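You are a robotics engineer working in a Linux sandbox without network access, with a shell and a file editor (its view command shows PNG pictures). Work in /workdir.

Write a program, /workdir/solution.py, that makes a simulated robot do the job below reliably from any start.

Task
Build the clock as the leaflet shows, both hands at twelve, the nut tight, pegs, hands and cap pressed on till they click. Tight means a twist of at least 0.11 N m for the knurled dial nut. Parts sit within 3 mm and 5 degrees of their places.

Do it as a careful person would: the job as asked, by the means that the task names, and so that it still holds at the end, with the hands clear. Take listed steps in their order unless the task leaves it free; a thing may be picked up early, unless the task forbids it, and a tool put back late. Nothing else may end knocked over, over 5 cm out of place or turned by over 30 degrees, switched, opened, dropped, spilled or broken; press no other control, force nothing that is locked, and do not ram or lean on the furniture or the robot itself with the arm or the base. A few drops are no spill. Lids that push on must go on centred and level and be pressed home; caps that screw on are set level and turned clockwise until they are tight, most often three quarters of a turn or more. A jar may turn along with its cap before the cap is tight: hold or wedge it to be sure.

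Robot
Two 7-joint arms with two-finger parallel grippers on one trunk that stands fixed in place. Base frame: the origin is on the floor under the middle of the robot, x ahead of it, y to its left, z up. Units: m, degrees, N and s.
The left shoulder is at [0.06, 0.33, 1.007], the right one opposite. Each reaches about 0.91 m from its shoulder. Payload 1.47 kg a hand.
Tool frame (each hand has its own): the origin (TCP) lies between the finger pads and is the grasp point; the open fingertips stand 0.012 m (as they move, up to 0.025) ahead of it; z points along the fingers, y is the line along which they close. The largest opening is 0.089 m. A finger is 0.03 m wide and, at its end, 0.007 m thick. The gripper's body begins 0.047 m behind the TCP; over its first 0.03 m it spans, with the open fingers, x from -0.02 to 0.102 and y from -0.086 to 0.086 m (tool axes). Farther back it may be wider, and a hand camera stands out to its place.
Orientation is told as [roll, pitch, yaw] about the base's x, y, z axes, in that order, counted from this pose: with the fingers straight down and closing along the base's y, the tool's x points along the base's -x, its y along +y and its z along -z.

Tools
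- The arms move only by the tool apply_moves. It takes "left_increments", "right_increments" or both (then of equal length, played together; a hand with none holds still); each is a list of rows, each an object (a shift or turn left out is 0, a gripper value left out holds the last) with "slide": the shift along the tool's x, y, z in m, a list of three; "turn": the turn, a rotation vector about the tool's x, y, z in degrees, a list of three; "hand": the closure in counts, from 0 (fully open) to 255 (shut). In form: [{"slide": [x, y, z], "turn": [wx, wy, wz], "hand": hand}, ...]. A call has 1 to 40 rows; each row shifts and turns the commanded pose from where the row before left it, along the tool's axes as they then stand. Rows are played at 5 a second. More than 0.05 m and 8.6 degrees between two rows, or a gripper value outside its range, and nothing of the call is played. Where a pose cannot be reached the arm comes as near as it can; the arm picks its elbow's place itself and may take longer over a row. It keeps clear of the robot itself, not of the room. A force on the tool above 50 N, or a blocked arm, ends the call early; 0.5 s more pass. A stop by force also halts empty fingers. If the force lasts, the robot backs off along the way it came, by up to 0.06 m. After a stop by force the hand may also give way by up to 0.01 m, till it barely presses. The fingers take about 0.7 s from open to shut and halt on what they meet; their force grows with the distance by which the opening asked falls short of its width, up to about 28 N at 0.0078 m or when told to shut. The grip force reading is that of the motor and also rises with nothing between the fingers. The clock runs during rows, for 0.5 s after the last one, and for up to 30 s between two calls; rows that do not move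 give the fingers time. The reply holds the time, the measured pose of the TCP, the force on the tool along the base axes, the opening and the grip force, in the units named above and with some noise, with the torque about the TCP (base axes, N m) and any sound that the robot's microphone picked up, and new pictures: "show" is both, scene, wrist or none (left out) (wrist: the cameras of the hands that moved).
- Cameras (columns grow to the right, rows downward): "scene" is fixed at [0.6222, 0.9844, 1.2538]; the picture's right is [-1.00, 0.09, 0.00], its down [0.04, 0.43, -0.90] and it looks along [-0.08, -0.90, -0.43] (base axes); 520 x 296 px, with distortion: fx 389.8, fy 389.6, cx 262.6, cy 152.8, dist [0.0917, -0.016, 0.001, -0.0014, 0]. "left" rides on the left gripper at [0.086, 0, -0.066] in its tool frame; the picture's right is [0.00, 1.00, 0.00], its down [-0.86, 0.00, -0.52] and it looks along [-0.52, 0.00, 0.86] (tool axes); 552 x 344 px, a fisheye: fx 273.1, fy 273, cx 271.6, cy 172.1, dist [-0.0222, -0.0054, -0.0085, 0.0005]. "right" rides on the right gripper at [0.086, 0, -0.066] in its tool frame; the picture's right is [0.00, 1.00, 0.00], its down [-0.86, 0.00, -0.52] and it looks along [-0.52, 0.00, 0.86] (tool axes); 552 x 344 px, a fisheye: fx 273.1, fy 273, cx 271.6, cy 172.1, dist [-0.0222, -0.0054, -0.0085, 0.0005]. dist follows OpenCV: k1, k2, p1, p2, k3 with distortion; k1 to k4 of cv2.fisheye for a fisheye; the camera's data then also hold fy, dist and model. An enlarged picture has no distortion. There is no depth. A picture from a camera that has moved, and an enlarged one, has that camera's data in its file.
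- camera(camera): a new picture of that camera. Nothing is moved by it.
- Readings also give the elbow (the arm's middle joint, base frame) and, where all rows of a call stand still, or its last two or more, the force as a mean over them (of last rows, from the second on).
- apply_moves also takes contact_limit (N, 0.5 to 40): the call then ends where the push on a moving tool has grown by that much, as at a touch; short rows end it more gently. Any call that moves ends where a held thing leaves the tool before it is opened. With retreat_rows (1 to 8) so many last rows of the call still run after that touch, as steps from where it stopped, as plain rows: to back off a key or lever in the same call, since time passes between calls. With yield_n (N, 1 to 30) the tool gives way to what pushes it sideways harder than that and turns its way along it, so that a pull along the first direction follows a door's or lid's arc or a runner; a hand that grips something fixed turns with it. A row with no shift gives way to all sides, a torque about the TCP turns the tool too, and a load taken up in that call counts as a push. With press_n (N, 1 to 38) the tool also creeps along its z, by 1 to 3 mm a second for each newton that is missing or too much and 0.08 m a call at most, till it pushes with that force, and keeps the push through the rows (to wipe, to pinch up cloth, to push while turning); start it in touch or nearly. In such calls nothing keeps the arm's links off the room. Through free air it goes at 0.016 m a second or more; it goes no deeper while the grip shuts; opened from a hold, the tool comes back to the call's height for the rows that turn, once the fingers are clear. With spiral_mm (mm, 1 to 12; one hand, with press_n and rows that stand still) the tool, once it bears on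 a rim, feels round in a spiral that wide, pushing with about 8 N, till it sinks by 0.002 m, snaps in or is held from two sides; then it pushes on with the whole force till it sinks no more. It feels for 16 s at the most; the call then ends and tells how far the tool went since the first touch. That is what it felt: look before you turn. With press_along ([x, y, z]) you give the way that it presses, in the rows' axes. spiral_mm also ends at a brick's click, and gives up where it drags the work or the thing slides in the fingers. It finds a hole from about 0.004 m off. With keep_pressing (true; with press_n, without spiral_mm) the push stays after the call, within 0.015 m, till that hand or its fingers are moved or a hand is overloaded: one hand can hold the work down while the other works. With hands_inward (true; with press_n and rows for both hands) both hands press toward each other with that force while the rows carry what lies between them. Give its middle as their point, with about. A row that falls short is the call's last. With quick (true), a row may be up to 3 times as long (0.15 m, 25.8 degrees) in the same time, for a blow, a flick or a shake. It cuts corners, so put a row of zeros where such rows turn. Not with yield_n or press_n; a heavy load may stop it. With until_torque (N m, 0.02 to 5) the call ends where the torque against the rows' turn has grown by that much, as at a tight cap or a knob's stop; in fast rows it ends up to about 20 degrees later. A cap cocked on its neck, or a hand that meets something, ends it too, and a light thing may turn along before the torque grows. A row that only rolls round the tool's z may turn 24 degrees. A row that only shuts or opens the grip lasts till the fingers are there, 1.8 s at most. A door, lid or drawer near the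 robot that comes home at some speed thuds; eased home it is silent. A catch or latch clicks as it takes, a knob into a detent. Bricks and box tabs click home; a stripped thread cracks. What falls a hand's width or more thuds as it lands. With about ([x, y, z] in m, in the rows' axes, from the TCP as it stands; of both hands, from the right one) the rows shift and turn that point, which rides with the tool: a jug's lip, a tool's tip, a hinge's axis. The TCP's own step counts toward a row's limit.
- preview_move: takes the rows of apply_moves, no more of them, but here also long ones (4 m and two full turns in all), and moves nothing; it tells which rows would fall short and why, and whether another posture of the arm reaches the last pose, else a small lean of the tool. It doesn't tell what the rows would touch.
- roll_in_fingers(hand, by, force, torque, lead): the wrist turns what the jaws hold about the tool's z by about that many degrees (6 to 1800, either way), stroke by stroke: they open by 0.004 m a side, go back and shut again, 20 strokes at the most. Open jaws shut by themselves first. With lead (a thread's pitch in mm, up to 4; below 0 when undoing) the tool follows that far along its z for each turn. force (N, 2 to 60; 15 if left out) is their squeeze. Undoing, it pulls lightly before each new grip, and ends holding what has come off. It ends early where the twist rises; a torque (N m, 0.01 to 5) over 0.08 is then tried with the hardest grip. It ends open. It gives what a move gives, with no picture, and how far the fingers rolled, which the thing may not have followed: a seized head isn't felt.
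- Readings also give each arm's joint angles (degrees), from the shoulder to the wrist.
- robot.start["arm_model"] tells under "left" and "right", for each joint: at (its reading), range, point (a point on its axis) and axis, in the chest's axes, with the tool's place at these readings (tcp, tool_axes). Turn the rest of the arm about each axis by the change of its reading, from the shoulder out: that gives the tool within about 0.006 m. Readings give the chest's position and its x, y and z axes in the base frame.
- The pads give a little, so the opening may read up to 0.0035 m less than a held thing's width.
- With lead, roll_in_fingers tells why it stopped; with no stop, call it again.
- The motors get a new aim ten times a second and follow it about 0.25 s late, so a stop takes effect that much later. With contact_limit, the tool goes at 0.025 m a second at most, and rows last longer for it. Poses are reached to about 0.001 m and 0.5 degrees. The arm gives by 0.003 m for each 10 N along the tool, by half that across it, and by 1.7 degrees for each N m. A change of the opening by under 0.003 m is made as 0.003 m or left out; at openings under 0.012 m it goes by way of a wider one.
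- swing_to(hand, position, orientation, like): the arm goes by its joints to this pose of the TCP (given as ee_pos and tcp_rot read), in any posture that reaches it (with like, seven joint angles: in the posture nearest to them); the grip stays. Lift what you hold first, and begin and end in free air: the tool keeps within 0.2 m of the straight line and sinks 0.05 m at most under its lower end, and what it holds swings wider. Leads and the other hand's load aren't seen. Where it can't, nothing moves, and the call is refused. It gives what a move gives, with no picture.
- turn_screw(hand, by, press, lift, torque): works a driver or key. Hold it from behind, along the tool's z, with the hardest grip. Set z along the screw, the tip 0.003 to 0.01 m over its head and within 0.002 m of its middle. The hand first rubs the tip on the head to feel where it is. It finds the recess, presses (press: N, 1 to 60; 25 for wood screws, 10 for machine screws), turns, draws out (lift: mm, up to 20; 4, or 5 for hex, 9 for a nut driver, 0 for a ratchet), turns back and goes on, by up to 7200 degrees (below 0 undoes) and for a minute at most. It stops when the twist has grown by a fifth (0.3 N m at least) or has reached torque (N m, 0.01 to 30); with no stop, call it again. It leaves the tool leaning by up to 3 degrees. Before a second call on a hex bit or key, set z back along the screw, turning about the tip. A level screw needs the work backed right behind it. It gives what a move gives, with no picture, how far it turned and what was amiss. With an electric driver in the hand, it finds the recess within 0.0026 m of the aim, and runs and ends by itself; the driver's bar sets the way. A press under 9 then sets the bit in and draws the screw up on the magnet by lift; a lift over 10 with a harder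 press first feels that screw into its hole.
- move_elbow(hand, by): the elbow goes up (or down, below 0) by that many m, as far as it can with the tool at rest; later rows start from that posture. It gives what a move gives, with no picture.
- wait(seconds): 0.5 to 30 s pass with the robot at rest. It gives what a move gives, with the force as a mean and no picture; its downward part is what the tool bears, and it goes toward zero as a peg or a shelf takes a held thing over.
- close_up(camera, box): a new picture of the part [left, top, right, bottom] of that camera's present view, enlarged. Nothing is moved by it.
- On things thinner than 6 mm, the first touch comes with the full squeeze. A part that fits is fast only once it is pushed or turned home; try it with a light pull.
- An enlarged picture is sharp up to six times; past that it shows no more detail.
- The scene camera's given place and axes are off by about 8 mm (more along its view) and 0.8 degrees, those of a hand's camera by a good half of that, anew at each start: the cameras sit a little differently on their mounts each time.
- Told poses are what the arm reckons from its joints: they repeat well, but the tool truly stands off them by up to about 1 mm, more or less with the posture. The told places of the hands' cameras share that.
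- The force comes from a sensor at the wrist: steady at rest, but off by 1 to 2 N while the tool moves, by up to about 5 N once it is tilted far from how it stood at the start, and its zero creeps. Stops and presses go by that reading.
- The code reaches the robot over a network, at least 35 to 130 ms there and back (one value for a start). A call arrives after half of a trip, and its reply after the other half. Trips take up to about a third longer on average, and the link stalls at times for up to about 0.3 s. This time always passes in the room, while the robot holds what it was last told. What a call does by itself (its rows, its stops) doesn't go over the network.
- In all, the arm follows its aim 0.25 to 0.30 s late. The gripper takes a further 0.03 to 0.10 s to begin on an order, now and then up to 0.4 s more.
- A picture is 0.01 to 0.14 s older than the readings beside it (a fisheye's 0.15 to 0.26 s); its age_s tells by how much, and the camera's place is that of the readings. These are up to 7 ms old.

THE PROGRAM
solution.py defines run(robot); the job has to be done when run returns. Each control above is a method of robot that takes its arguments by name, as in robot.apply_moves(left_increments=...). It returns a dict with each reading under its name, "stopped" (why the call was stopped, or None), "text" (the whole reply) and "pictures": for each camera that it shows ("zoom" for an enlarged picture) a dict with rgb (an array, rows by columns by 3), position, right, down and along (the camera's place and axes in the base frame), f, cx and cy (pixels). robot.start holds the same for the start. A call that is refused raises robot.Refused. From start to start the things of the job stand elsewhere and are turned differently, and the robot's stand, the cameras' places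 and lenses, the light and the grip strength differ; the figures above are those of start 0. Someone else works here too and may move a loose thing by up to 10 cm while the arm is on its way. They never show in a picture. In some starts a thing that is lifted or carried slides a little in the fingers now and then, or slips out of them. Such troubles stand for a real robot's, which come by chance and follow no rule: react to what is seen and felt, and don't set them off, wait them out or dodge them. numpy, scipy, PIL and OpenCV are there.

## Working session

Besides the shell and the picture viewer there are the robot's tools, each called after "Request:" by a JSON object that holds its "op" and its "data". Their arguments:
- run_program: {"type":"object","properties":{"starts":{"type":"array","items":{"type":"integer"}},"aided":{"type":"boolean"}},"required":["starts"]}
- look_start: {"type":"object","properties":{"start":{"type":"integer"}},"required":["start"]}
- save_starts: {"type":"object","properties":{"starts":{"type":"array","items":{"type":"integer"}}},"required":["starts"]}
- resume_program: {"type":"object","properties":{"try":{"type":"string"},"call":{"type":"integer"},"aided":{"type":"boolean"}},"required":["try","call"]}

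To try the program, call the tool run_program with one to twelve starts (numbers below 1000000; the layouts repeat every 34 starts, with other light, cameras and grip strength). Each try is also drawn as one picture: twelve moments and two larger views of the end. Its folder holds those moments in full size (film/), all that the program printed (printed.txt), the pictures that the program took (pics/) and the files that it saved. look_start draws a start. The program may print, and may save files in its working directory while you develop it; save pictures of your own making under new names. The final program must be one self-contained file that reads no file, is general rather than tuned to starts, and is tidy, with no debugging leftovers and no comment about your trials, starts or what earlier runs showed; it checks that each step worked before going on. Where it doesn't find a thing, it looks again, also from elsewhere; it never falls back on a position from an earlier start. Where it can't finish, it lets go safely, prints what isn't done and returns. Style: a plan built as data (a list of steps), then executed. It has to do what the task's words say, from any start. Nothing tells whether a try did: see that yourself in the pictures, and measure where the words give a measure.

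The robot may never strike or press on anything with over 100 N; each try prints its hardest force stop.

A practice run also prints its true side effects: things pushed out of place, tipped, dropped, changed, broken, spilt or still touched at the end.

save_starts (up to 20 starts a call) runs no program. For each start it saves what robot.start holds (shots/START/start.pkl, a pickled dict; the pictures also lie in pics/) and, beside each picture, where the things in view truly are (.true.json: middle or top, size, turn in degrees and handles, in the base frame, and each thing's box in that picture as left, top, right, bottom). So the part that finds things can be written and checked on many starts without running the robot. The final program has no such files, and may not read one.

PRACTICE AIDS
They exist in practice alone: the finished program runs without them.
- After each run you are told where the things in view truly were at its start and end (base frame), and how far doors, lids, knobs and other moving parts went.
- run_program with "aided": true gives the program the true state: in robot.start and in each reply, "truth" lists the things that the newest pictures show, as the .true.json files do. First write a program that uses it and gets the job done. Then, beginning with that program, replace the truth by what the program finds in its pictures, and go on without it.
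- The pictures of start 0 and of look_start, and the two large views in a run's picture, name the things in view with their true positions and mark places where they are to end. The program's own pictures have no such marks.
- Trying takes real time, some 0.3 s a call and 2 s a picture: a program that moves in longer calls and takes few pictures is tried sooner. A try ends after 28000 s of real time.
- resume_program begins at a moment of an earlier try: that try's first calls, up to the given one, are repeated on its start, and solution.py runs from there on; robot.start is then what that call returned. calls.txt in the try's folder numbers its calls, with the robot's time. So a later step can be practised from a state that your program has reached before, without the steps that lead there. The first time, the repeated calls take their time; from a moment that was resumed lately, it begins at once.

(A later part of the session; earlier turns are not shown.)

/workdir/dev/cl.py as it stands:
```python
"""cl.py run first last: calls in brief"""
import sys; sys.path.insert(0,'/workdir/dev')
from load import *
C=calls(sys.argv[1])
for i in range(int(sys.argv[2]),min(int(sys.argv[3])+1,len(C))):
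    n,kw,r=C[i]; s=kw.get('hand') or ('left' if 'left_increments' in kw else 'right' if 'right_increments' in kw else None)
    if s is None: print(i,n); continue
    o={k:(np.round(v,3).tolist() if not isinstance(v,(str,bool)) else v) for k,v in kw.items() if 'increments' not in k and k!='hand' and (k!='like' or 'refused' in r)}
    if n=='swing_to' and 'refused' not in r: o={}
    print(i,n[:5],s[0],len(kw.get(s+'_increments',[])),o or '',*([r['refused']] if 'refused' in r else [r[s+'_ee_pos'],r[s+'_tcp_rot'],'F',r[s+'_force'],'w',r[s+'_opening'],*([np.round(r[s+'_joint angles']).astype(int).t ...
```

```bash
cd /workdir && cat src/e_bench.py
```

```text
# ---------------------------------------------------------------- the work place

# Offsets at which to feel for a hole, the nearest first, in units of their spacing.
FEELERS = [np.zeros(3)] + [ring * level(60 * (k + 0.5) / ring) for ring in (1, 2) for k in range(6 * ring)]


class Bench:
    """What is known of the table and the clock, and the ways of handling things on them.

    Each arm keeps its own idea of the clock's pose, as the arms' errors differ; its origin is on the table.
    """

    def __init__(self, robot):
        self.left, self.right = self.arms = Arm(robot, "left"), Arm(robot, "right")
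        self.left.clock = self.right.clock = Pose([0.68, 0.0, 0.74])
        self.mm, self.middle = MM, None
        self.face, self.pegs = CASE_TOP, {}
        self.landmark = None           # the part by which the shaft is told, and its height
        self.dial = None               # the dial's pose while it waits on its stand
        self.laid = {}                 # where a part was last put down or missed
        self.misses = []               # the tool's poses at grips that failed
        self.seen = {"left": [], "right": []}

    def other(self, arm):
        return self.right if arm is self.left else self.left

    def on_table(self, arm, point, height=0.0):
        return np.r_[point[:2], arm.clock.p[2] + height * self.mm]

    def on_clock(self, arm, height):
        return arm.clock + height * self.mm * UP

    def hole(self, arm, hour):
        return arm.clock(self.mm * (RING_RADIUS * level(-30 * hour) + DIAL_TOP * UP))

    def tray(self, side):
        """The middle of the parts that were seen on one side."""
        return np.median(self.seen[side] or [self.middle + [-0.05, 0.3 if side == "left" else -0.3, 0]], axis=0)

    # -- getting about

    def travel(self, arm, goal, **options):
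        """Up, across and down."""
        if apart(goal.p, arm.pose.p) > 0.02 or np.linalg.norm(arm.pose.turn_to(goal)) > 10:
            arm.swing(goal, arm.clock.p[2] + 0.095)
        return arm.move(goal, **{"rest": 3, "step": 0.025, **options})

    def park(self, arm):
        """Takes an arm out of the other's way; the dial waits over the place that it came from."""
        rest = Pose([0.46, np.copysign(0.48, arm.shoulder[1]), arm.shoulder[2]], lean(0, 25))
        if arm.grip and isinstance(arm.grip.part, Dial):
            arm.move(arm.grip.tool(arm.grip.source) + 0.06 * UP, step=0.025)
        elif np.linalg.norm(arm.pose.p - rest.p) > 0.02:
            self.travel(arm, rest, rest=1)

    def use(self, arm):
        """Makes room for an arm."""
        self.park(self.other(arm))
        return arm

    def arm_for(self, point):
        beside = point[1] - self.right.clock.p[1]
        if abs(beside) > 0.09:
            return self.use(self.left if beside > 0 else self.right)
        return self.use(min(self.arms, key=lambda arm: apart(arm.shoulder, point)))

    def look_from(self, arm, point, distance, tilt=20.0, above=12.0, aside=0.0, turn=0.0):
        """Brings the camera over a point, leaning further where the reach asks for it."""
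        for more in sorted(range(-30, 40, 3), key=abs):
            pose = arm.aim(point, distance, arm.bearing(point) + turn, tilt + more, above, aside)
            if arm.reaches(pose) and lowest(pose, hand_boxes(arm.opening)) > arm.clock.p[2] + 0.075:
                return self.travel(arm, pose)
        raise OutOfSight("a place cannot be looked at")

    # -- the clock

    def heading_by_hanger(self, view, ring, table):
        """The heading of twelve o'clock, where the red hanger is; None if that is not seen."""
        scores = [hanger_shown(view, Pose([*ring[:2], table], spin(UP, ring[4] + 30 * hour)), ring[3] / RING_RADIUS)
                  for hour in range(12)]
        return ring[4] + 30 * np.argmax(scores) if max(scores) > 0.25 else None

    def calibrate_arm(self, arm):
        """Seeks the case, and learns from it the camera's mount, the table's height and the kit's size."""
        self.use(arm)
        for shift in [(0, 0), (0, -0.12), (0, 0.12), (-0.1, 0), (0.1, 0)]:
            spot = self.other(arm).clock.p + [*shift, 0.02]
            self.look_from(arm, spot, 0.33, 25, 5)
            view = arm.view(spot, 0.2)
            for ring in rings_among(dark_holes(Chart(view, Pose(spot), 0.22, 0.5 * MM), 2.7 * MM), 8):
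                if self.heading_by_hanger(view, ring, ring[2] - CASE_TOP * MM) is None:
                    continue
                ring = calibrate(arm, ring)
                self.mm = 0.995 * ring[3] / RING_RADIUS
                table = ring[2] - CASE_TOP * self.mm + 1.2 * MM
                self.look_from(arm, ring[:3], 0.28)
                view = arm.view(ring[:3], 0.14)
                around = view.pixels(np.r_[ring[:2], table] + circle(88 * self.mm))
                grey = np.median([sample(view.rgb[..., c], around) for c in range(3)], axis=1)
                arm.grey = arm.grey * grey / grey.mean()
                heading = self.heading_by_hanger(view, ring, table)
                if heading is not None:
                    arm.clock = Pose([*ring[:2], table], spin(UP, heading))
                    self.middle = arm.clock.p
                    log('calibrated', arm.side, pstr(arm.clock), self.mm)
                    arm.jaws(0.03)
                    return
        raise Trouble("the case is not found")

    def see_clock(self, arm, view):
        """Finds the clock in a view by its holes and pegs; tells whether that worked."""
        face = self.on_clock(arm, self.face).p
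        marks = [dark_holes(Chart(view, Pose(face), 0.22, 0.5 * MM), 2.75 * self.mm)]
        for colour in set(self.pegs.values()):
            heads = Chart(view, Pose(face + Peg.height / 2 * self.mm * UP), 0.22, 0.5 * MM)
            marks.append(blobs(heads, view.tint(colour), 4 * MM, 0.3, 0.01)[:16] - heads.plane.p + face)
        before = heading_of(arm.clock.R[:, 0])
        for ring in sorted(rings_among(np.vstack(marks), 7), key=lambda ring: apart(ring[:3], face)):
            heading = self.heading_by_hanger(view, ring, arm.clock.p[2])
            if heading is None and apart(ring[:3], face) < 0.01:
                heading = before + wrap(ring[4] - before, 30)
            if heading is not None and abs(ring[3] / self.mm / RING_RADIUS - 1) < 0.03:
                shift = self.on_table(arm, ring) - arm.clock.p
                log('clock', arm.side, mm3(shift), round(wrap(heading), 2))
                for each in self.arms:
                    each.clock = Pose(each.clock.p + shift, spin(UP, heading))
                return True
        return False

    def sight_clock(self, arm):
        """Looks at the clock, and round about if it has been moved; returns the view."""
        self.use(arm)
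        for shift in [(0, 0), (0, 0.08), (0, -0.08), (-0.08, 0), (0.06, 0)]:
            spot = self.on_clock(arm, self.face).p + [*shift, 0]
            self.look_from(arm, spot, 0.27)
            view = arm.view(spot, 0.16 if any(shift) else 0.125)
            show(view, [], 'clock')
            if self.see_clock(arm, view):
                return view
        raise Trouble("the clock is not found")

    def obstacles(self, arm):
        """Points on the clock as it stands and on the waiting dial, for the hand to keep clear of."""
        radius = DIAL_RADIUS if self.face == DIAL_TOP else 71.2
        rings = [circle(r, self.face - 1, int(2 * r)) for r in np.arange(radius, 48, -6)]
        rings += [circle(radius + 0.5, height, 120) for height in np.arange(self.face - 5, 0, -5)]
        posts = [block((0, 83, 90), (-3, 3), range(6, 32, 5)), block((0,), (0,), range(32, 60, 4))]
        pegs = [RING_RADIUS * level(-30 * hour) + circle(Peg.radius, DIAL_TOP + height, 12)
                for hour in self.pegs for height in (4, Peg.height)]
        waiting = [self.dial(self.mm * circle(DIAL_RADIUS, Dial.thickness, 180))] if self.dial else []
        return np.vstack([arm.clock(self.mm * np.vstack(rings + posts + pegs)), *waiting])

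    def find_shaft(self, arm):
        """The foot of the shaft, by a close look from where the arm is, or else by one at the whole clock."""
        part, height = self.landmark
        view = arm.view(self.on_clock(arm, 45).p, 0.025)
        pose, quality = part.fit([view], self.on_clock(arm, height), (2, 2, 0, 0, 0, 2))
        log('shaft', mm3(pose.p - self.on_clock(arm, height).p), round(quality, 2))
        show(view, [part.solid(pose)], 'shaft')
        if quality < 0.4:
            self.sight_clock(arm)
            return arm.clock.p
        return self.on_table(arm, pose.p)

    # -- finding parts

    def is_built_in(self, arm, point):
        """Whether what is seen at a point is the hanger or something that is fitted already."""
        places = [arm.clock(np.array([97, 0, 0]) * self.mm), arm.clock.p]
        return any(apart(point, place) < 0.012 for place in places + [self.hole(arm, hour) for hour in self.pegs])

    def rests_at(self, arm, part, point):
        if self.face == DIAL_TOP and apart(point, arm.clock.p) < DIAL_RADIUS * self.mm:
            return (DIAL_TOP,)
        if apart(point, arm.clock.p) < 71.2 * self.mm:
            return CASE_TOP, POCKET_FLOOR
        return part.rests

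    def is_on_pin(self, arm, pose):
        return is_level(pose) and abs(pose.p[2] - self.on_clock(arm, PIN_TOP).p[2]) < 4.2 * self.mm

    def overview(self, spot):
        arm = self.arm_for(spot)
        self.look_from(arm, self.on_table(arm, spot), 0.31, 16, 15)
        return arm, arm.view(self.on_table(arm, spot), 0.15)

    def spot(self, arm, view, part, middle):
        """The poses in an overview at which the part seems to lie, each after its doubts, the best first."""
        rests = {*part.rests, *self.rests_at(arm, part, arm.clock.p)}
        found = []
        for pose, quality in part.sightings([view], self.on_table(arm, middle), 0.14, rests, 1,
                                            lambda pose, rest: rest in self.rests_at(arm, part, pose.p)):
            log('  spot', part.name, mm3(pose.p), round(quality, 2), round(part.likeness([view], pose), 1))
            plainness = part.likeness([view], pose) / part.plain
            if (quality > 0.45 or plainness > 0.8) and not self.is_built_in(arm, pose.p):
                faint = plainness < 0.65 or quality < 0.45
                failures = sum(apart(miss.p, pose.p) < 0.025 for miss in self.misses)
                found.append((faint + 0.5 * failures + 0.2 * (quality < 0.8) + 0.1 * (not is_upright(pose)), pose))
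                if not faint and all(apart(pose.p, old) > 0.015 for old in self.seen[arm.side]):
                    self.seen[arm.side].append(pose.p)
        return sorted(found, key=lambda entry: entry[0])

    def candidates(self, part):
        """Places to look for a part: where it was left, its side of the table, then all the rest."""
        first = self.laid.pop(part.name, None)
        if first is not None:
            yield first
        spots = self.middle + block((-0.11, 0.07), np.arange(-0.54, 0.55, 0.18), (0,))
        near = self.tray(part.side) if first is None else first
        spots = spots[np.argsort(apart(spots, near))]
        far = spots[spots[:, 0] > self.middle[0]][:4] + [0.11, 0, 0]
        for middles in ([near, *spots[:4]], spots[4:], [*far, *spots[:8] + [-0.05, 0.08, 0]]):
            doubtful = []
            for middle in middles:
                try:
                    arm, view = self.overview(middle)
                except OutOfSight:
                    continue
                show(view, [], 'over')
                for doubts, pose in self.spot(arm, view, part, middle)[:3]:
                    if doubts < 1:
                        yield pose.p
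                    elif all(apart(pose.p, other) > 0.01 for other in doubtful):
                        doubtful.append(pose.p)
            yield from doubtful[:5]

    def inspect(self, arm, part, spot):
        """Looks at a place from three sides; returns the part's pose there and the things round it, or None."""
        rests, views = self.rests_at(arm, part, spot), []
        middle = self.on_table(arm, spot, rests[0] + 6)
        for tilt, aside in ((38, 30), (38, -30), (16, 0)):
            self.look_from(arm, middle, 0.22, tilt, 15, aside)
            views.append(arm.view(middle, 0.045 + part.extent))
        for pose, quality in part.sightings(views, self.on_table(arm, spot), 0.025, rests, 4)[:1]:
            if quality < 0.6 and part.convinces(views, pose):
                leaning = part.fit_leaning(views, pose)
                pose, quality = leaning if leaning[1] > 0.7 else (pose, quality)
            log('inspect', part.name, pstr(pose), 'tilt %.0f' % angle_between(pose.R[:, 2], UP), round(quality, 2), round(part.likeness(views, pose), 1))
            show(views[-1], [part.solid(pose)], 'inspect')
            off_floor = np.abs((pose.p[2] - arm.clock.p[2]) / self.mm - rests).min()
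            afloat = isinstance(part, Washer) and is_level(pose) and off_floor > 3.2
            if quality > 0.5 and part.convinces(views, pose) and not (afloat or self.is_built_in(arm, pose.p)):
                things = [self.obstacles(arm), pose(part.spared * self.mm)]
                if rests == part.rests:
                    things.append(surroundings(views, part, pose, arm.clock.p[2]))
                return pose, np.vstack(things)
        return None

    def find(self, part):
        for spot in self.candidates(part):
            arm = self.arm_for(spot)
            with suppress(OutOfSight):
                found = self.inspect(arm, part, spot)
                if found:
                    return (arm, *found)
        raise Trouble(f"no {part.name} is found")

    def find_dial(self):
        """Notes where the dial waits; returns the arm that looks at it."""
        part = Dial(self.mm)
        for shift in [(0.04, 0.32), (0.04, 0.42), (0.04, 0.22), (-0.06, 0.32), (0.12, 0.32), (0, 0.1)]:
            spot = self.middle + [*shift, 0]
            for _ in range(3):
                arm, view = self.overview(spot)
                show(view, [], 'dial')
                poses = part.guesses(view, self.on_table(arm, spot, part.rests[0]), 0.2)
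                if not poses:
                    break
                if apart(poses[0].p, spot) < 0.03:
                    self.dial = part.fit_holes(view, poses[0])
                    log('dial', pstr(self.dial), (self.dial.p[2] - arm.clock.p[2]) / self.mm)
                    return arm
                spot = poses[0].p
        raise Trouble("the dial is not found")

    def beyond_dial(self, points):
        """How far outside the waiting dial's rim some points lie."""
        return apart(points, self.dial.p) - DIAL_RADIUS * self.mm if self.dial else np.inf

    # -- handling parts

    def check_hold(self, arm):
        if not arm.holds():
            raise Trouble(f"the {arm.grip.part.name} is not in the fingers")

    def pick(self, arm, grip, lift=0.018):
        part, pose = grip.part, grip.source
        self.laid[part.name] = pose.p
        self.travel(arm, grip.tool(pose) + 0.035 * UP, opening=grip.opening)
        view = arm.view(pose.p, part.extent)
        closer, quality = part.fit_at_rest([view], pose)
        log('close', mm3(closer.p - pose.p), round(quality, 2), 'w %.1f' % (grip.width * 1000), 'cost %.2f' % grip.cost, pstr(grip.held))
        show(view, [part.solid(closer)], 'close')
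        if quality < 0.3 or apart(closer.p, pose.p) > 3.5 * MM:
            raise Trouble(f"the {part.name} has moved")
        tool = grip.tool(closer if quality > 0.55 and arm.stretch(grip.tool(closer)) < 0.637 else pose)
        self.misses.append(tool)
        arm.settle(tool + 0.018 * UP, 0.4 * MM, 3)
        idle, squashed = arm.force, 0.915 if self.is_on_pin(arm, pose) else 0.87
        if arm.lower(tool, 3, 3 * MM) > (3.5 if isinstance(part, Washer) else 2.0) * MM:
            raise Trouble(f"something is in the way of the {part.name}")
        arm.jaws(squashed * grip.width if part.soft else 0, rest=1 + 3 * part.soft)
        log('picked', mm3(arm.pose.p - tool.p), 'w %.1f' % (arm.opening * 1000), arm.force, arm.squeeze)
        grip.held.p += arm.pose.local(tool.p) * [1, 0, 1]
        if not grip.ready:
            grip.width = min(grip.width, max(arm.opening, part.height * self.mm))
        arm.grip = grip
        self.check_hold(arm)
        arm.shift(4 * MM * UP, step=2 * MM, rest=3)
        log('weight', np.round(idle - arm.force, 1))
        if idle[2] - arm.force[2] > 2.0:
            arm.shift(-3 * MM * UP, step=MM)
            self.release(arm)
            raise Trouble(f"the fingers hold more than the {part.name}")
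        arm.shift((lift - 4 * MM) * UP, step=5 * MM, rest=0)
        self.check_hold(arm)
        self.misses.pop()
        if isinstance(part, Peg):
            self.leave_edge(arm)

    def leave_edge(self, arm):
        """Brings what was picked up near the table's front edge over the middle of the tray."""
        clear = arm.pose + 0.035 * UP
        inward = (self.tray(arm.side) - clear.p) * [1, 1, 0]
        if inward[0] > 0.05 and arm.reaches(clear + inward):
            log('inward', mm3(inward))
            arm.move(clear, clear + inward, step=0.025, rest=0)

    def look_in_hand(self, arm, part, spread):
        """Corrects the held part's pose in the fingers by a picture."""
        self.check_hold(arm)
        held = arm.grip.held
        view = arm.hand_view(held.p, part.extent)
        seen, quality = part.fit([view], held, spread)
        log('in hand', mm3(seen.p - held.p), np.round(held.turn_to(seen), 1), round(quality, 2))
        show(view, [part.solid(seen)], 'hand')
        if quality > 0.5:
            arm.grip.held = seen
        return quality

    def free_room(self, arm):
        """A chart of the place where this arm's parts have lain, and the distance to the nearest thing in it."""
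        tray = self.tray(arm.side)
        middle = self.on_table(arm, [min(tray[0] + 0.04, 0.72), tray[1]], TRAY_FLOOR)
        self.look_from(self.use(arm), middle, 0.3, 16, 15)
        view = arm.view(middle, 0.19)
        chart = Chart(view, Pose(middle + 4 * MM * UP), 0.19, MM)
        taken = binary_opening(chart.drawn(view.colourful()) > 0.5, np.ones((2, 2)))
        taken |= (apart(chart.grid, arm.clock.p) < 0.115) | (self.beyond_dial(chart.grid) < 0.015)
        return chart, distance_transform_edt(~taken & view.unhidden(chart.grid)) * chart.pitch

    def lay_down(self, arm, chart, room, tip=0.0):
        """Puts what the arm holds on the roomiest place, tipped by so many degrees."""
        grip, part, options = arm.grip, arm.grip.part, []
        tool = grip.tool(grip.source)
        tilt = np.degrees(np.arctan2(tool.R[2, 0], -tool.R[2, 2])) + tip
        shifts = MM * block(range(-50, 91, 5), range(-140, 141, 5), (0,))
        shifts = shifts[apart(chart.plane.p + shifts, arm.shoulder) < 0.7]
        places = self.on_table(arm, chart.plane.p, TRAY_FLOOR) + shifts
        for turn in range(-90, 91, 10):
            pose = Pose(R=lean(arm.bearing(chart.plane.p) + turn, tilt) @ grip.held.R)
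            pose = pose + -np.vstack(part.solid(pose))[:, 2].min() * UP
            lying = isinstance(part, Peg) and is_lying(pose)
            grips = [grip] + (stem_grips(part, pose)[:1] if lying else [])
            prints = np.vstack([footprint(each, pose) for each in grips])
            gaps = sample(room, chart.cells(places[:, None] + prints)).min(axis=1)
            askew = angle_between(pose.R[:, 1], arm.clock.R[:, 1]) / 10 if part.keyed else abs(turn) / 90
            askew += lying * (angle_between(pose.R[:, 2], level(arm.bearing(chart.plane.p))) / 80) ** 4
            worths = np.minimum(gaps / MM, 10) - 25 * np.linalg.norm(shifts, axis=1) - askew
            options += [(worths[best], pose + places[best]) for best in np.argsort(-worths)[:200:4]]
        blocked = []
        for _, pose in sorted(options, key=lambda option: -option[0]):
            if (arm.reaches(grip.tool(pose) + [0.008, 0, -0.008])
                    and all(apart(pose.p, place) > 0.02 for place in blocked)):
                self.travel(arm, grip.tool(pose) + 0.03 * UP, rest=1)
                self.check_hold(arm)
                depth = min(0.009, lowest(grip.tool(pose), BODY_BOXES) - places[0, 2] - 0.011)
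                height = arm.lower(grip.tool(pose) + -depth * UP, step=2.5 * MM) - max(depth, 0.0)
                log('laid', mm3(pose.p), 'worth %.1f' % _, mm3(arm.pose.p - grip.tool(pose).p))
                if height < 3 * MM or len(blocked) > 2:
                    self.laid[part.name] = pose.p
                    return self.release(arm)
                blocked.append(pose.p)
                arm.rise(0.04)
        raise Trouble(f"there is no free place for the {part.name}")

    def release(self, arm, room=7 * MM):
        arm.grip = None
        arm.jaws(min(arm.opening + room, WIDEST))
        arm.rise(0.045)

    def choose(self, arm, grips, things, least):
        """The best of the grips; those that have failed once count less, and after that not at all."""
        for grip in grips:
            tool = grip.tool(grip.source)
            grip.cost += sum(apart(miss.p, tool.p) < 6 * MM and np.linalg.norm(miss.turn_to(tool)) < 8
                             for miss in self.misses) ** 4
        return best_grip(arm, [grip for grip in grips if grip.cost < 16], things, least)

    def relocate(self, arm, part, pose, things):
        """Carries a part to a free place; one on a wrong face is tipped there, or turned between the hands."""
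        grips, angle = lambda: loose_grips(part, pose, arm.bearing(pose.p)), part.tipping(pose)
        turning = self.choose(arm, blade_grips(part, pose), things, 0)
        tipping = angle and self.choose(arm, [grip for grip in grips() if grip.tips], things, 0)
        grip = turning or tipping or self.choose(arm, grips(), things, -3 * MM)
        if grip is None:
            self.misses.append(pose)
            raise Trouble(f"the {part.name} cannot be gripped")
        log('relocate', 'tips' if tipping else '', 'gap %.1f' % (1000 * clearance(grip, things)))
        room = self.free_room(self.other(arm) if turning else arm)
        self.pick(self.use(arm), grip)
        self.lay_down(self.hand_over(arm, 10) if turning else arm, *room, angle if tipping else 0)

    def take(self, part, ready_grips):
        """Picks a part up by one of the grips that ready_grips(arm, pose) lists; returns the arm."""
        for arm in self.arms:
            if arm.grip and arm.grip.ready:
                return self.use(arm)
            if arm.grip:
                self.lay_down(arm, *self.free_room(arm))
        for _ in range(5):
            arm, pose, things = self.find(part)
            grip = self.choose(arm, ready_grips(arm, pose), things, 0.9 * MM)
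            if grip:
                grip.ready = True
                self.pick(arm, grip)
                return arm
            self.relocate(arm, part, pose, things)
        raise Trouble(f"the {part.name} does not come to lie so that it can be taken")

    def hand_over(self, giver, tilt):
        """The other arm takes, from its top and leaning so much, what the giver holds by its stem or blade."""
        taker, part = self.other(giver), giver.grip.part
        sign, width = np.sign(taker.shoulder[1]), part.width * self.mm
        ahead = round(giver.grip.held.R[2, 2])         # 1 if its top faces along the fingers, 0 if across
        offer = spin([0, 1, 0], 75 * ahead - 30) @ lean(90 * sign, 45 + 45 * ahead + tilt / 2)

        def taking(pose):
            axes = Pose(pose.p, axes_about(pose.R[:, 2], np.cross(pose.R[:, 2], -offer[:, 1])))
            return Grip(part, pose, axes @ pinch(2 * MM * UP, 0, tilt, width), width, 11 * MM)

        over_tray = self.on_table(giver, self.tray(giver.side), 100 + 90 * ahead)
        for place in np.linspace([0.6, *over_tray[1:]], [0.56, 0.0, over_tray[2]], 12):
            tool = Pose(place - offer @ giver.grip.held.p, offer)
            grip = taking(tool @ giver.grip.held)
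            if giver.reaches(tool) and taker.stretch(grip.tool(grip.source)) < 0.515:
                break
        self.travel(giver, tool + -0.05 * offer[:, 2])
        if self.look_in_hand(giver, part, (2, 2, 1, 3, 3, 2) if ahead else (0.3, 2, 2, 3, 2, 0)) < 0.3:
            giver.grip.ready = False
            raise Trouble(f"the {part.name} sits badly in the fingers")
        grip = taking(tool @ giver.grip.held + (taker.clock.p - giver.clock.p))
        axis = grip.source.R[:, 2]
        self.travel(taker, grip.tool(grip.source) + (0.05 * axis + [0, 0.05 * sign, 0]), opening=grip.opening, rest=1)
        giver.move(tool, step=0.02)
        pose = giver.pose @ giver.grip.held + (taker.clock.p - giver.clock.p)
        taker.move(taking(pose).tool(pose) + 0.018 * axis, step=0.015, rest=3)
        view = taker.view(pose.p, max(0.025, part.extent))
        seen, quality = part.fit([view], pose, (2, 2, 0.5, 1, 1, 0))
        log('meet', mm3(pose.p), mm3(pose.local(seen.p)), round(quality, 2), 'tilt', tilt, giver.joints, taker.joints)
        show(view, [part.solid(seen)], 'meet')
        grip = taking(seen if quality > 0.5 else pose)
        taker.move(grip.tool(grip.source), step=4 * MM, contact_limit=4)
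        self.check_hold(giver)
        taker.jaws(0)
        log('taken', mm3(taker.pose.p - grip.tool(grip.source).p), 'w %.1f' % (taker.opening * 1000), taker.force)
        grip.held.p += taker.pose.local(grip.tool(grip.source).p) * [1, 0, 1]
        taker.grip, grip.ready, grip.source = grip, giver.grip.ready, Pose()
        self.check_hold(taker)
        giver.jaws(giver.grip.width + 9 * MM)
        giver.grip, away = None, -0.02 * offer[:, 0] * (1 - ahead)
        giver.move(giver.pose + away, giver.pose + (away - 0.08 * offer[:, 2]), step=0.015)
        return self.use(taker)

    def feel_in(self, arm, goal, start, through, spacing):
        """Lowers a held part from start toward the goal, trying round about until it gets under through."""
        for offset in FEELERS:
            target = goal + spacing * offset
            arm.settle(target + start * UP, 0.3 * MM, 4)
            height = arm.lower(target)
            if height > through and apart(arm.pose.p, target.p) > 0.6 * MM:
                height = arm.lower(Pose([*arm.pose.p[:2], goal.p[2]], goal.R), 3.5)
            log('feel', mm3(spacing * offset), mm3(arm.pose.p - target.p), 'through %.1f' % (through * 1000))
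            if height < through:
                return height
            self.check_hold(arm)
            start = height + 2 * MM
        arm.grip.ready = False
        raise Trouble(f"the {arm.grip.part.name} does not go into place")

    def push_home(self, arm, top, opening, travel):
        """Presses on a part with the fingertips until it clicks; top is where its top's middle is when home."""
        for tilt in range(10, 60, 3):
            goal = pinch(top, arm.bearing(top), tilt, opening, back=0.5 * MM)
            if arm.reaches(goal + -0.025 * UP):
                break
        self.travel(arm, goal + (travel + 0.02) * UP, opening=opening)
        arm.settle(goal + (travel + 2 * MM) * UP, 0.4 * MM, 3)
        height = arm.lower(goal + -3 * MM * UP) - 3 * MM
        log('fingertips', 'tilt', tilt, 'height %.1f' % (height * 1000))
        height -= arm.press(38, height + 3 * MM, goal.local(top))
        arm.rise(0.04)
        return height

    def recover(self):
        """After a trouble: notes what the hands no longer hold, and lifts them clear."""
        for arm in self.arms:
            arm.pause()
            if arm.grip and not arm.holds():
                self.laid[arm.grip.part.name], arm.grip = arm.pose.p, None
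            if not arm.grip and arm.squeeze > 5 and arm.opening > 0.5 * MM:
                arm.jaws(min(arm.opening + 7 * MM, WIDEST))
        if apart(self.left.pose.p, self.right.pose.p) < 0.15:
            for arm in self.arms:
                arm.shift(-0.06 * arm.pose.R[:, 2], step=0.015)
        for arm in self.arms:
            arm.rise(max(0.0, arm.clock.p[2] + 0.095 - lowest(arm.pose, finger_boxes(arm.opening))))
```

```bash
cd /workdir && python dev/cl.py 068_start216 878 892 | cut -c1-330; ls runs/068_start216 | head -30; ls runs/068_start216/*.png | sed -n 1,5p; cat dev/pick.py
```

```text
878 apply r 6  [0.5417, -0.2176, 0.798] [0.3, 0.2, -141.5] F [-0.2, -0.2, 0.7] w 0.0288 
879 close_up
880 apply r 5  [0.542, -0.2177, 0.7808] [0.3, 0.2, -141.5] F [-0.1, -0.1, 0.8] w 0.0288 
881 apply r 2  [0.5422, -0.2176, 0.7808] [-0.4, -0.2, -142.1] F [0.0, -0.3, 0.6] w 0.0288 
882 apply r 2  [0.5425, -0.2176, 0.781] [-0.1, 0.0, -141.9] F [-0.1, -0.2, 0.7] w 0.0288 
883 apply r 8 {'contact_limit': 3} [0.5415, -0.2167, 0.763] [-0.1, 0.0, -141.9] F [-0.1, -0.3, 0.6] w 0.0288 
884 apply r 2  [0.5415, -0.2167, 0.7633] [-0.1, 0.0, -141.6] F [-0.2, -0.3, 1.1] w 0.014 
885 apply r 6  [0.5418, -0.2167, 0.7653] [-0.3, -0.1, -141.6] F [-0.5, -0.3, -1.8] w 0.014 
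886 apply r 5  [0.5418, -0.2169, 0.7633] [0.0, -0.1, -141.6] F [-0.4, -0.3, -1.6] w 0.014 
887 apply r 2  [0.5419, -0.2168, 0.7635] [-0.1, -0.1, -141.7] F [-0.2, 0.0, 0.6] w 0.0209 
888 apply r 7  [0.5418, -0.217, 0.809] [-0.1, -0.1, -141.7] F [-0.3, -0.1, 0.4] w 0.0209 
889 apply l 2  [0.4604, 0.4793, 1.0074] [-0.1, 24.9, 179.9] F [-0.2, 0.3, -0.2] w 0.0191 
890 apply r 2  [0.5419, -0.217, 0.8089] [-0.1, -0.1, -141.7] F [-0.2, -0.1, 0.4] w 0.0209 
891 apply l 3  [0.4604, 0.4793, 1.0074] [-0.1, 24.9, 179.9] F [-0.3, 0.3, -0.2] w 0.0191 
892 apply r 6  [0.5417, -0.217, 0.8516] [0.0, -0.1, -141.6] F [-0.3, 0.0, 0.3] w 0.0209 
calls.pkl
calls.txt
d0057_over.jpg
d0060_over.jpg
d0063_over.jpg
d0074_dial.jpg
d0081_over.jpg
d0092_inspect.jpg
d0095_close.jpg
d0105_clock.jpg
d0106_sits.jpg
d0111_dial.jpg
d0126_inspect.jpg
d0132_close.jpg
d0153_inspect.jpg
d0156_close.jpg
d0166_hand.jpg
d0181_clock.jpg
d0182_sits.jpg
d0185_over.jpg
d0196_inspect.jpg
d0199_close.jpg
d0210_shaft.jpg
d0222_clock.jpg
d0223_sits.jpg
d0236_clock.jpg
d0237_sits.jpg
d0242_dial.jpg
d0252_clock.jpg
d0258_watch.jpg
runs/068_start216/film.png
"""pick.py cols size run:step:word[:index] ... -> v/a.png"""
import sys,re; sys.path.insert(0,'/workdir/dev')
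from load import *
ims=[]
for a in sys.argv[3:]:
    run,step,word,*ix=a.split(':'); d=rundir(run.replace('/','_start'))
    marks=[(int(m.group(2)),int(m.group(1))) for m in re.finditer(r'\[(\d+) \d+s\] ===== (\d+)',open(d+'/log.txt').read())]+[(99,10**6)]
    j=[k for k,_ in marks].index(int(step)); lo,hi=marks[j][1],marks[j+1][1]
    fs=[f for f in sorted(glob.glob(d+'/d[0-9]*%s.jpg'%word)) if lo<int(os.path.basename(f)[1:5])<=hi]
    f=fs[int(ix[0]) if ix else 0]
    im=cv2.imread(f)[:,:,::-1].copy(); cv2.putText(im,run+' '+os.path.basename(f)[1:-4],(4,22),0,0.8,(255,255,0),2); ims.append(im)
grid(ims,int(sys.argv[1]),'/workdir/v/a.png',int(sys.argv[2]))
```

```bash
cd /workdir && cat src/d_grips.py
```

```text
# ---------------------------------------------------------------- choosing a grip

def ceiling(view, scale):
    """How high above the table what each pixel shows may reach: a tray's rim, a socket, or anything else."""
    size = int(10 * MM * scale) | 1
    broad = cv2.morphologyEx(binary_fill_holes(view.colourful()).astype(np.uint8), cv2.MORPH_OPEN,
                             cv2.getStructuringElement(cv2.MORPH_ELLIPSE, (size, size)))
    painted = np.max([view.tint(colour) for colour in PALETTE if colour not in ("grey", "wood")], axis=0) > 0.4
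    return np.where(painted, 60.0, TRAY_FLOOR + np.where(broad, Peg.socket, 5.5))


def surroundings(views, part, pose, table):
    """Points on the things round a part: what is colourful in all views, the last of them from above."""
    solid, top, count = part.solid(pose), views[-1], 0
    floor = np.r_[pose.p[:2], np.vstack(solid)[:, 2].min()]
    across, up = np.arange(-45, 45.1, 1.25), np.arange(1, 29, 1.0)
    cells = floor + MM * np.stack(np.meshgrid(across, across, up), axis=-1)
    filled = sample(top.silhouette(solid, 0.8 * MM), top.pixels(cells)) < 0.5
    filled &= cells[..., 2] < table + part.mm * sample(ceiling(top, top.scale_at(floor)), top.pixels(cells))
    for view in views:
        pixels = view.pixels(cells)
        filled &= ~view.shows(pixels) | (sample(view.colourful(), pixels) > 0.5)
        count = count + view.shows(pixels)
    filled = binary_opening(filled & (count > 1), np.ones((2, 2, 2)))
    return cells[filled & ~binary_erosion(filled)]


def pinch(point, heading, tilt, width, back=None):
    """The tool's pose at which the pads' lower corners stand either side of a point, so far behind it."""
    R = lean(heading, tilt)
    back = 3 * MM * np.cos(np.radians(2 * tilt)) if back is None else back
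    lift = 31 * MM * np.sin(np.radians(max(-tilt, 0)))
    return Pose(point - back * level(heading) + lift * UP - R @ [-15 * MM, 0.0, tip_reach(width)], R)


class Grip:
    """A way to hold a part: its pose in the tool's frame, its width there, and how awkward that is."""

    def __init__(self, part, pose, tool, width, room, cost=0.0, tips=False):
        self.part, self.held, self.width = part, tool.inverse() @ pose, width
        self.opening, self.cost, self.tips, self.source = width + room, cost, tips, pose
        self.ready = False             # whether the part can be fitted from this grip

    def tool(self, pose):
        """Where the tool is when the part has this pose."""
        return pose @ self.held.inverse()

    def upright(self, point, heading):
        """Where the tool is when it leans toward the heading and the part stands upright at the point."""
        R = lean(heading, np.degrees(np.arctan2(self.held.R[0, 2], -self.held.R[2, 2])))
        return Pose(point - R @ self.held.p, R)


ROOMS = ((9 * MM, 0.0), (4.5 * MM, 0.5))


def upright_grips(part, pose, heading, lows, tilts, back=None):
    """Grips across a part that stands as it is to end; lows and tilts are listed from the best on."""
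    width, turns = part.width * part.mm, range(-80, 81, 20) if part.keyed else range(-165, 181, 15)
    return [Grip(part, pose, pinch(pose.p + low * MM * UP, heading + turn, tilt, width, back), width, room,
                 cost + abs(turn) / 100 + 0.3 * lows.index(low) + 0.2 * tilts.index(tilt))
            for turn in turns for low in lows for tilt in tilts for room, cost in ROOMS]


def stem_grips(peg, pose):
    """Grips on the stem of a lying peg that leave its head free for the other hand."""
    width, heading = peg.stem_width * peg.mm, heading_of(pose.R[:, 2])
    return [Grip(peg, pose, pinch(pose.p - 4.8 * peg.mm * UP, heading, 0, width, (31 + gap) * MM),
                 width, 0.8 * room, cost + 0.15 * gap) for gap in (2.5, 5) for room, cost in ROOMS]


def blade_grips(hand, pose):
    """Grips on the blade of an overturned hand that leave its hub free."""
    if not isinstance(hand, Hand) or pose.R[2, 2] > -0.97:
        return []
    width, heading = np.ptp(hand.blade[:, 1]) * hand.mm, heading_of(-pose.R[:, 0])
    root = pose(hand.mm * np.array([hand.radius, 0, hand.height]))
    return [Grip(hand, pose, pinch(root + 2 * MM * UP, heading, 0, width, (31 + gap) * MM),
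                 width, room, cost + 0.15 * gap) for gap in (2.5, 5) for room, cost in ROOMS]


def contacts(points, heading):
    """Where two pads that close across the heading first touch a solid with these corners."""
    across = np.outer((-1, 1), points @ level(heading + 90))
    return np.array([points[side > side.max() - 0.3 * MM].mean(axis=0) for side in across])


def ways_to_pinch(part, pose):
    """Headings across which a part can be pinched, each with the two contacts, the floor under them and a cost."""
    solid, lying = part.solid(pose), is_lying(pose)
    body = np.vstack(solid) if lying else solid[0]
    axis, floor = heading_of(pose.R[:, 2 if lying else 0]), body[:, 2].min()
    ways = [(axis + turn, contacts(body, axis + turn), floor, 0.4 * (lying and turn % 90 > 0))
            for turn in range(0, 360, 15)]
    if isinstance(part, Peg) and not is_upright(pose):
        stem = pose(part.mm * circle(part.stem_width / 2, -8 if lying else -6))
        ways += [(axis + turn, contacts(stem, axis + turn), floor if lying else pose.p[2], 0.0)
                 for turn in range(0, 360, 180 if lying else 15)]
    return ways


# Leans of the tool, each with how far behind the contacts the pads' lower corners stand (mm).
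STANCES = ((0, 15), (0, 4), (0, 27), (-5, 4), (13, 2.5), (27, 2), (45, 0), (58, -1.5))


def loose_grips(part, pose, bearing):
    """Grips that do to carry a part to a free place; some of them can tip it over there."""
    grips, body = [], part.solid(pose)[0]
    for heading, touch, floor, cost in ways_to_pinch(part, pose):
        width, span = np.abs((touch[1] - touch[0]) @ np.column_stack([level(heading + 90), level(heading)]))
        tips = not is_lying(pose) or abs(wrap(heading - heading_of(pose.R[:, 2]))) < 1
        cost += isinstance(part, Washer) * np.ptp(touch[:, 2]) / (3 * MM)
        for (tilt, back), low in product(STANCES, (1.2, 3.2, 5.5) if width > 6 * MM else (1.2,)):
            tool = pinch(np.r_[touch.mean(axis=0)[:2], floor + low * MM], heading, tilt, width,
                         back * MM + span / 2 * np.sign(15 - back))
            on_pads = (np.abs(tool.local(touch)) < [14 * MM, 1, tip_reach(width) - 0.3 * MM]).all()
            if on_pads and gap_to_boxes(tool.local(body), finger_boxes(width + MM)) > 0:
                awkward = cost + abs(wrap(heading - bearing)) / 400 + abs(back - 15) / 50 + abs(tilt) / 80 + low / 8
                grips += [Grip(part, pose, tool, width, room, awkward + more, tips and tilt < 0)
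                          for room, more in ROOMS]
    return grips


def footprint(grip, pose):
    """Points of a part and of the fingertips that open round it."""
    finger = MM * np.vstack([block(np.linspace(-16, 16, 5), (0, 8), (0, -12)), block((-9, 0, 9), (13,), (-12,))])
    fingers = np.vstack([on_finger(finger, grip.opening, sign) for sign in (-1, 1)])
    corners = np.vstack([piece[::max(1, len(piece) // 8)] for piece in grip.part.solid(pose)])
    return np.vstack([grip.tool(pose)(fingers), *np.linspace(pose.p, corners, 4)])


def clearance(grip, things):
    """How far the hand stays from the nearest of the points while it closes for a grip."""
    tool = grip.tool(grip.source)
    boxes = np.vstack([hand_boxes(grip.opening), finger_boxes(grip.width + 2 * MM)])
    low = np.array([lowest(tool, box[None]) for box in boxes]) < things[:, 2].max(initial=0) + 5 * MM
    return gap_to_boxes(tool.local(things), boxes[low])


def best_grip(arm, grips, things, least):
    """The grip within reach that keeps best clear of the things, if by the least gap; else None."""
    best, most = None, -np.inf
    for grip in sorted(grips, key=lambda grip: grip.cost):
        if 2.0 - grip.cost <= most:
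            break
        if arm.reaches(grip.tool(grip.source)):
            gap = clearance(grip, things)
            worth = min(gap / MM, 2.0) - grip.cost
            if gap >= least and worth > most and arm.can_take(grip.tool(grip.source)):
                best, most = grip, worth
    return best
```

```bash
cd /workdir && ls runs/068_start216/d08[5-9]* runs/068_start216/d09[0-2]*; python dev/pick.py 2 700 068/216:14:inspect:0 068/216:14:close:0 068/216:14:over:0 068/216:14:over:1
```

```text
runs/068_start216/d0856_clock.jpg
runs/068_start216/d0857_sits.jpg
runs/068_start216/d0862_over.jpg
runs/068_start216/d0873_inspect.jpg
runs/068_start216/d0879_close.jpg
runs/068_start216/d0896_clock.jpg
runs/068_start216/d0897_sits.jpg
runs/068_start216/d0911_over.jpg
runs/068_start216/d0922_inspect.jpg
runs/068_start216/d0925_close.jpg
```

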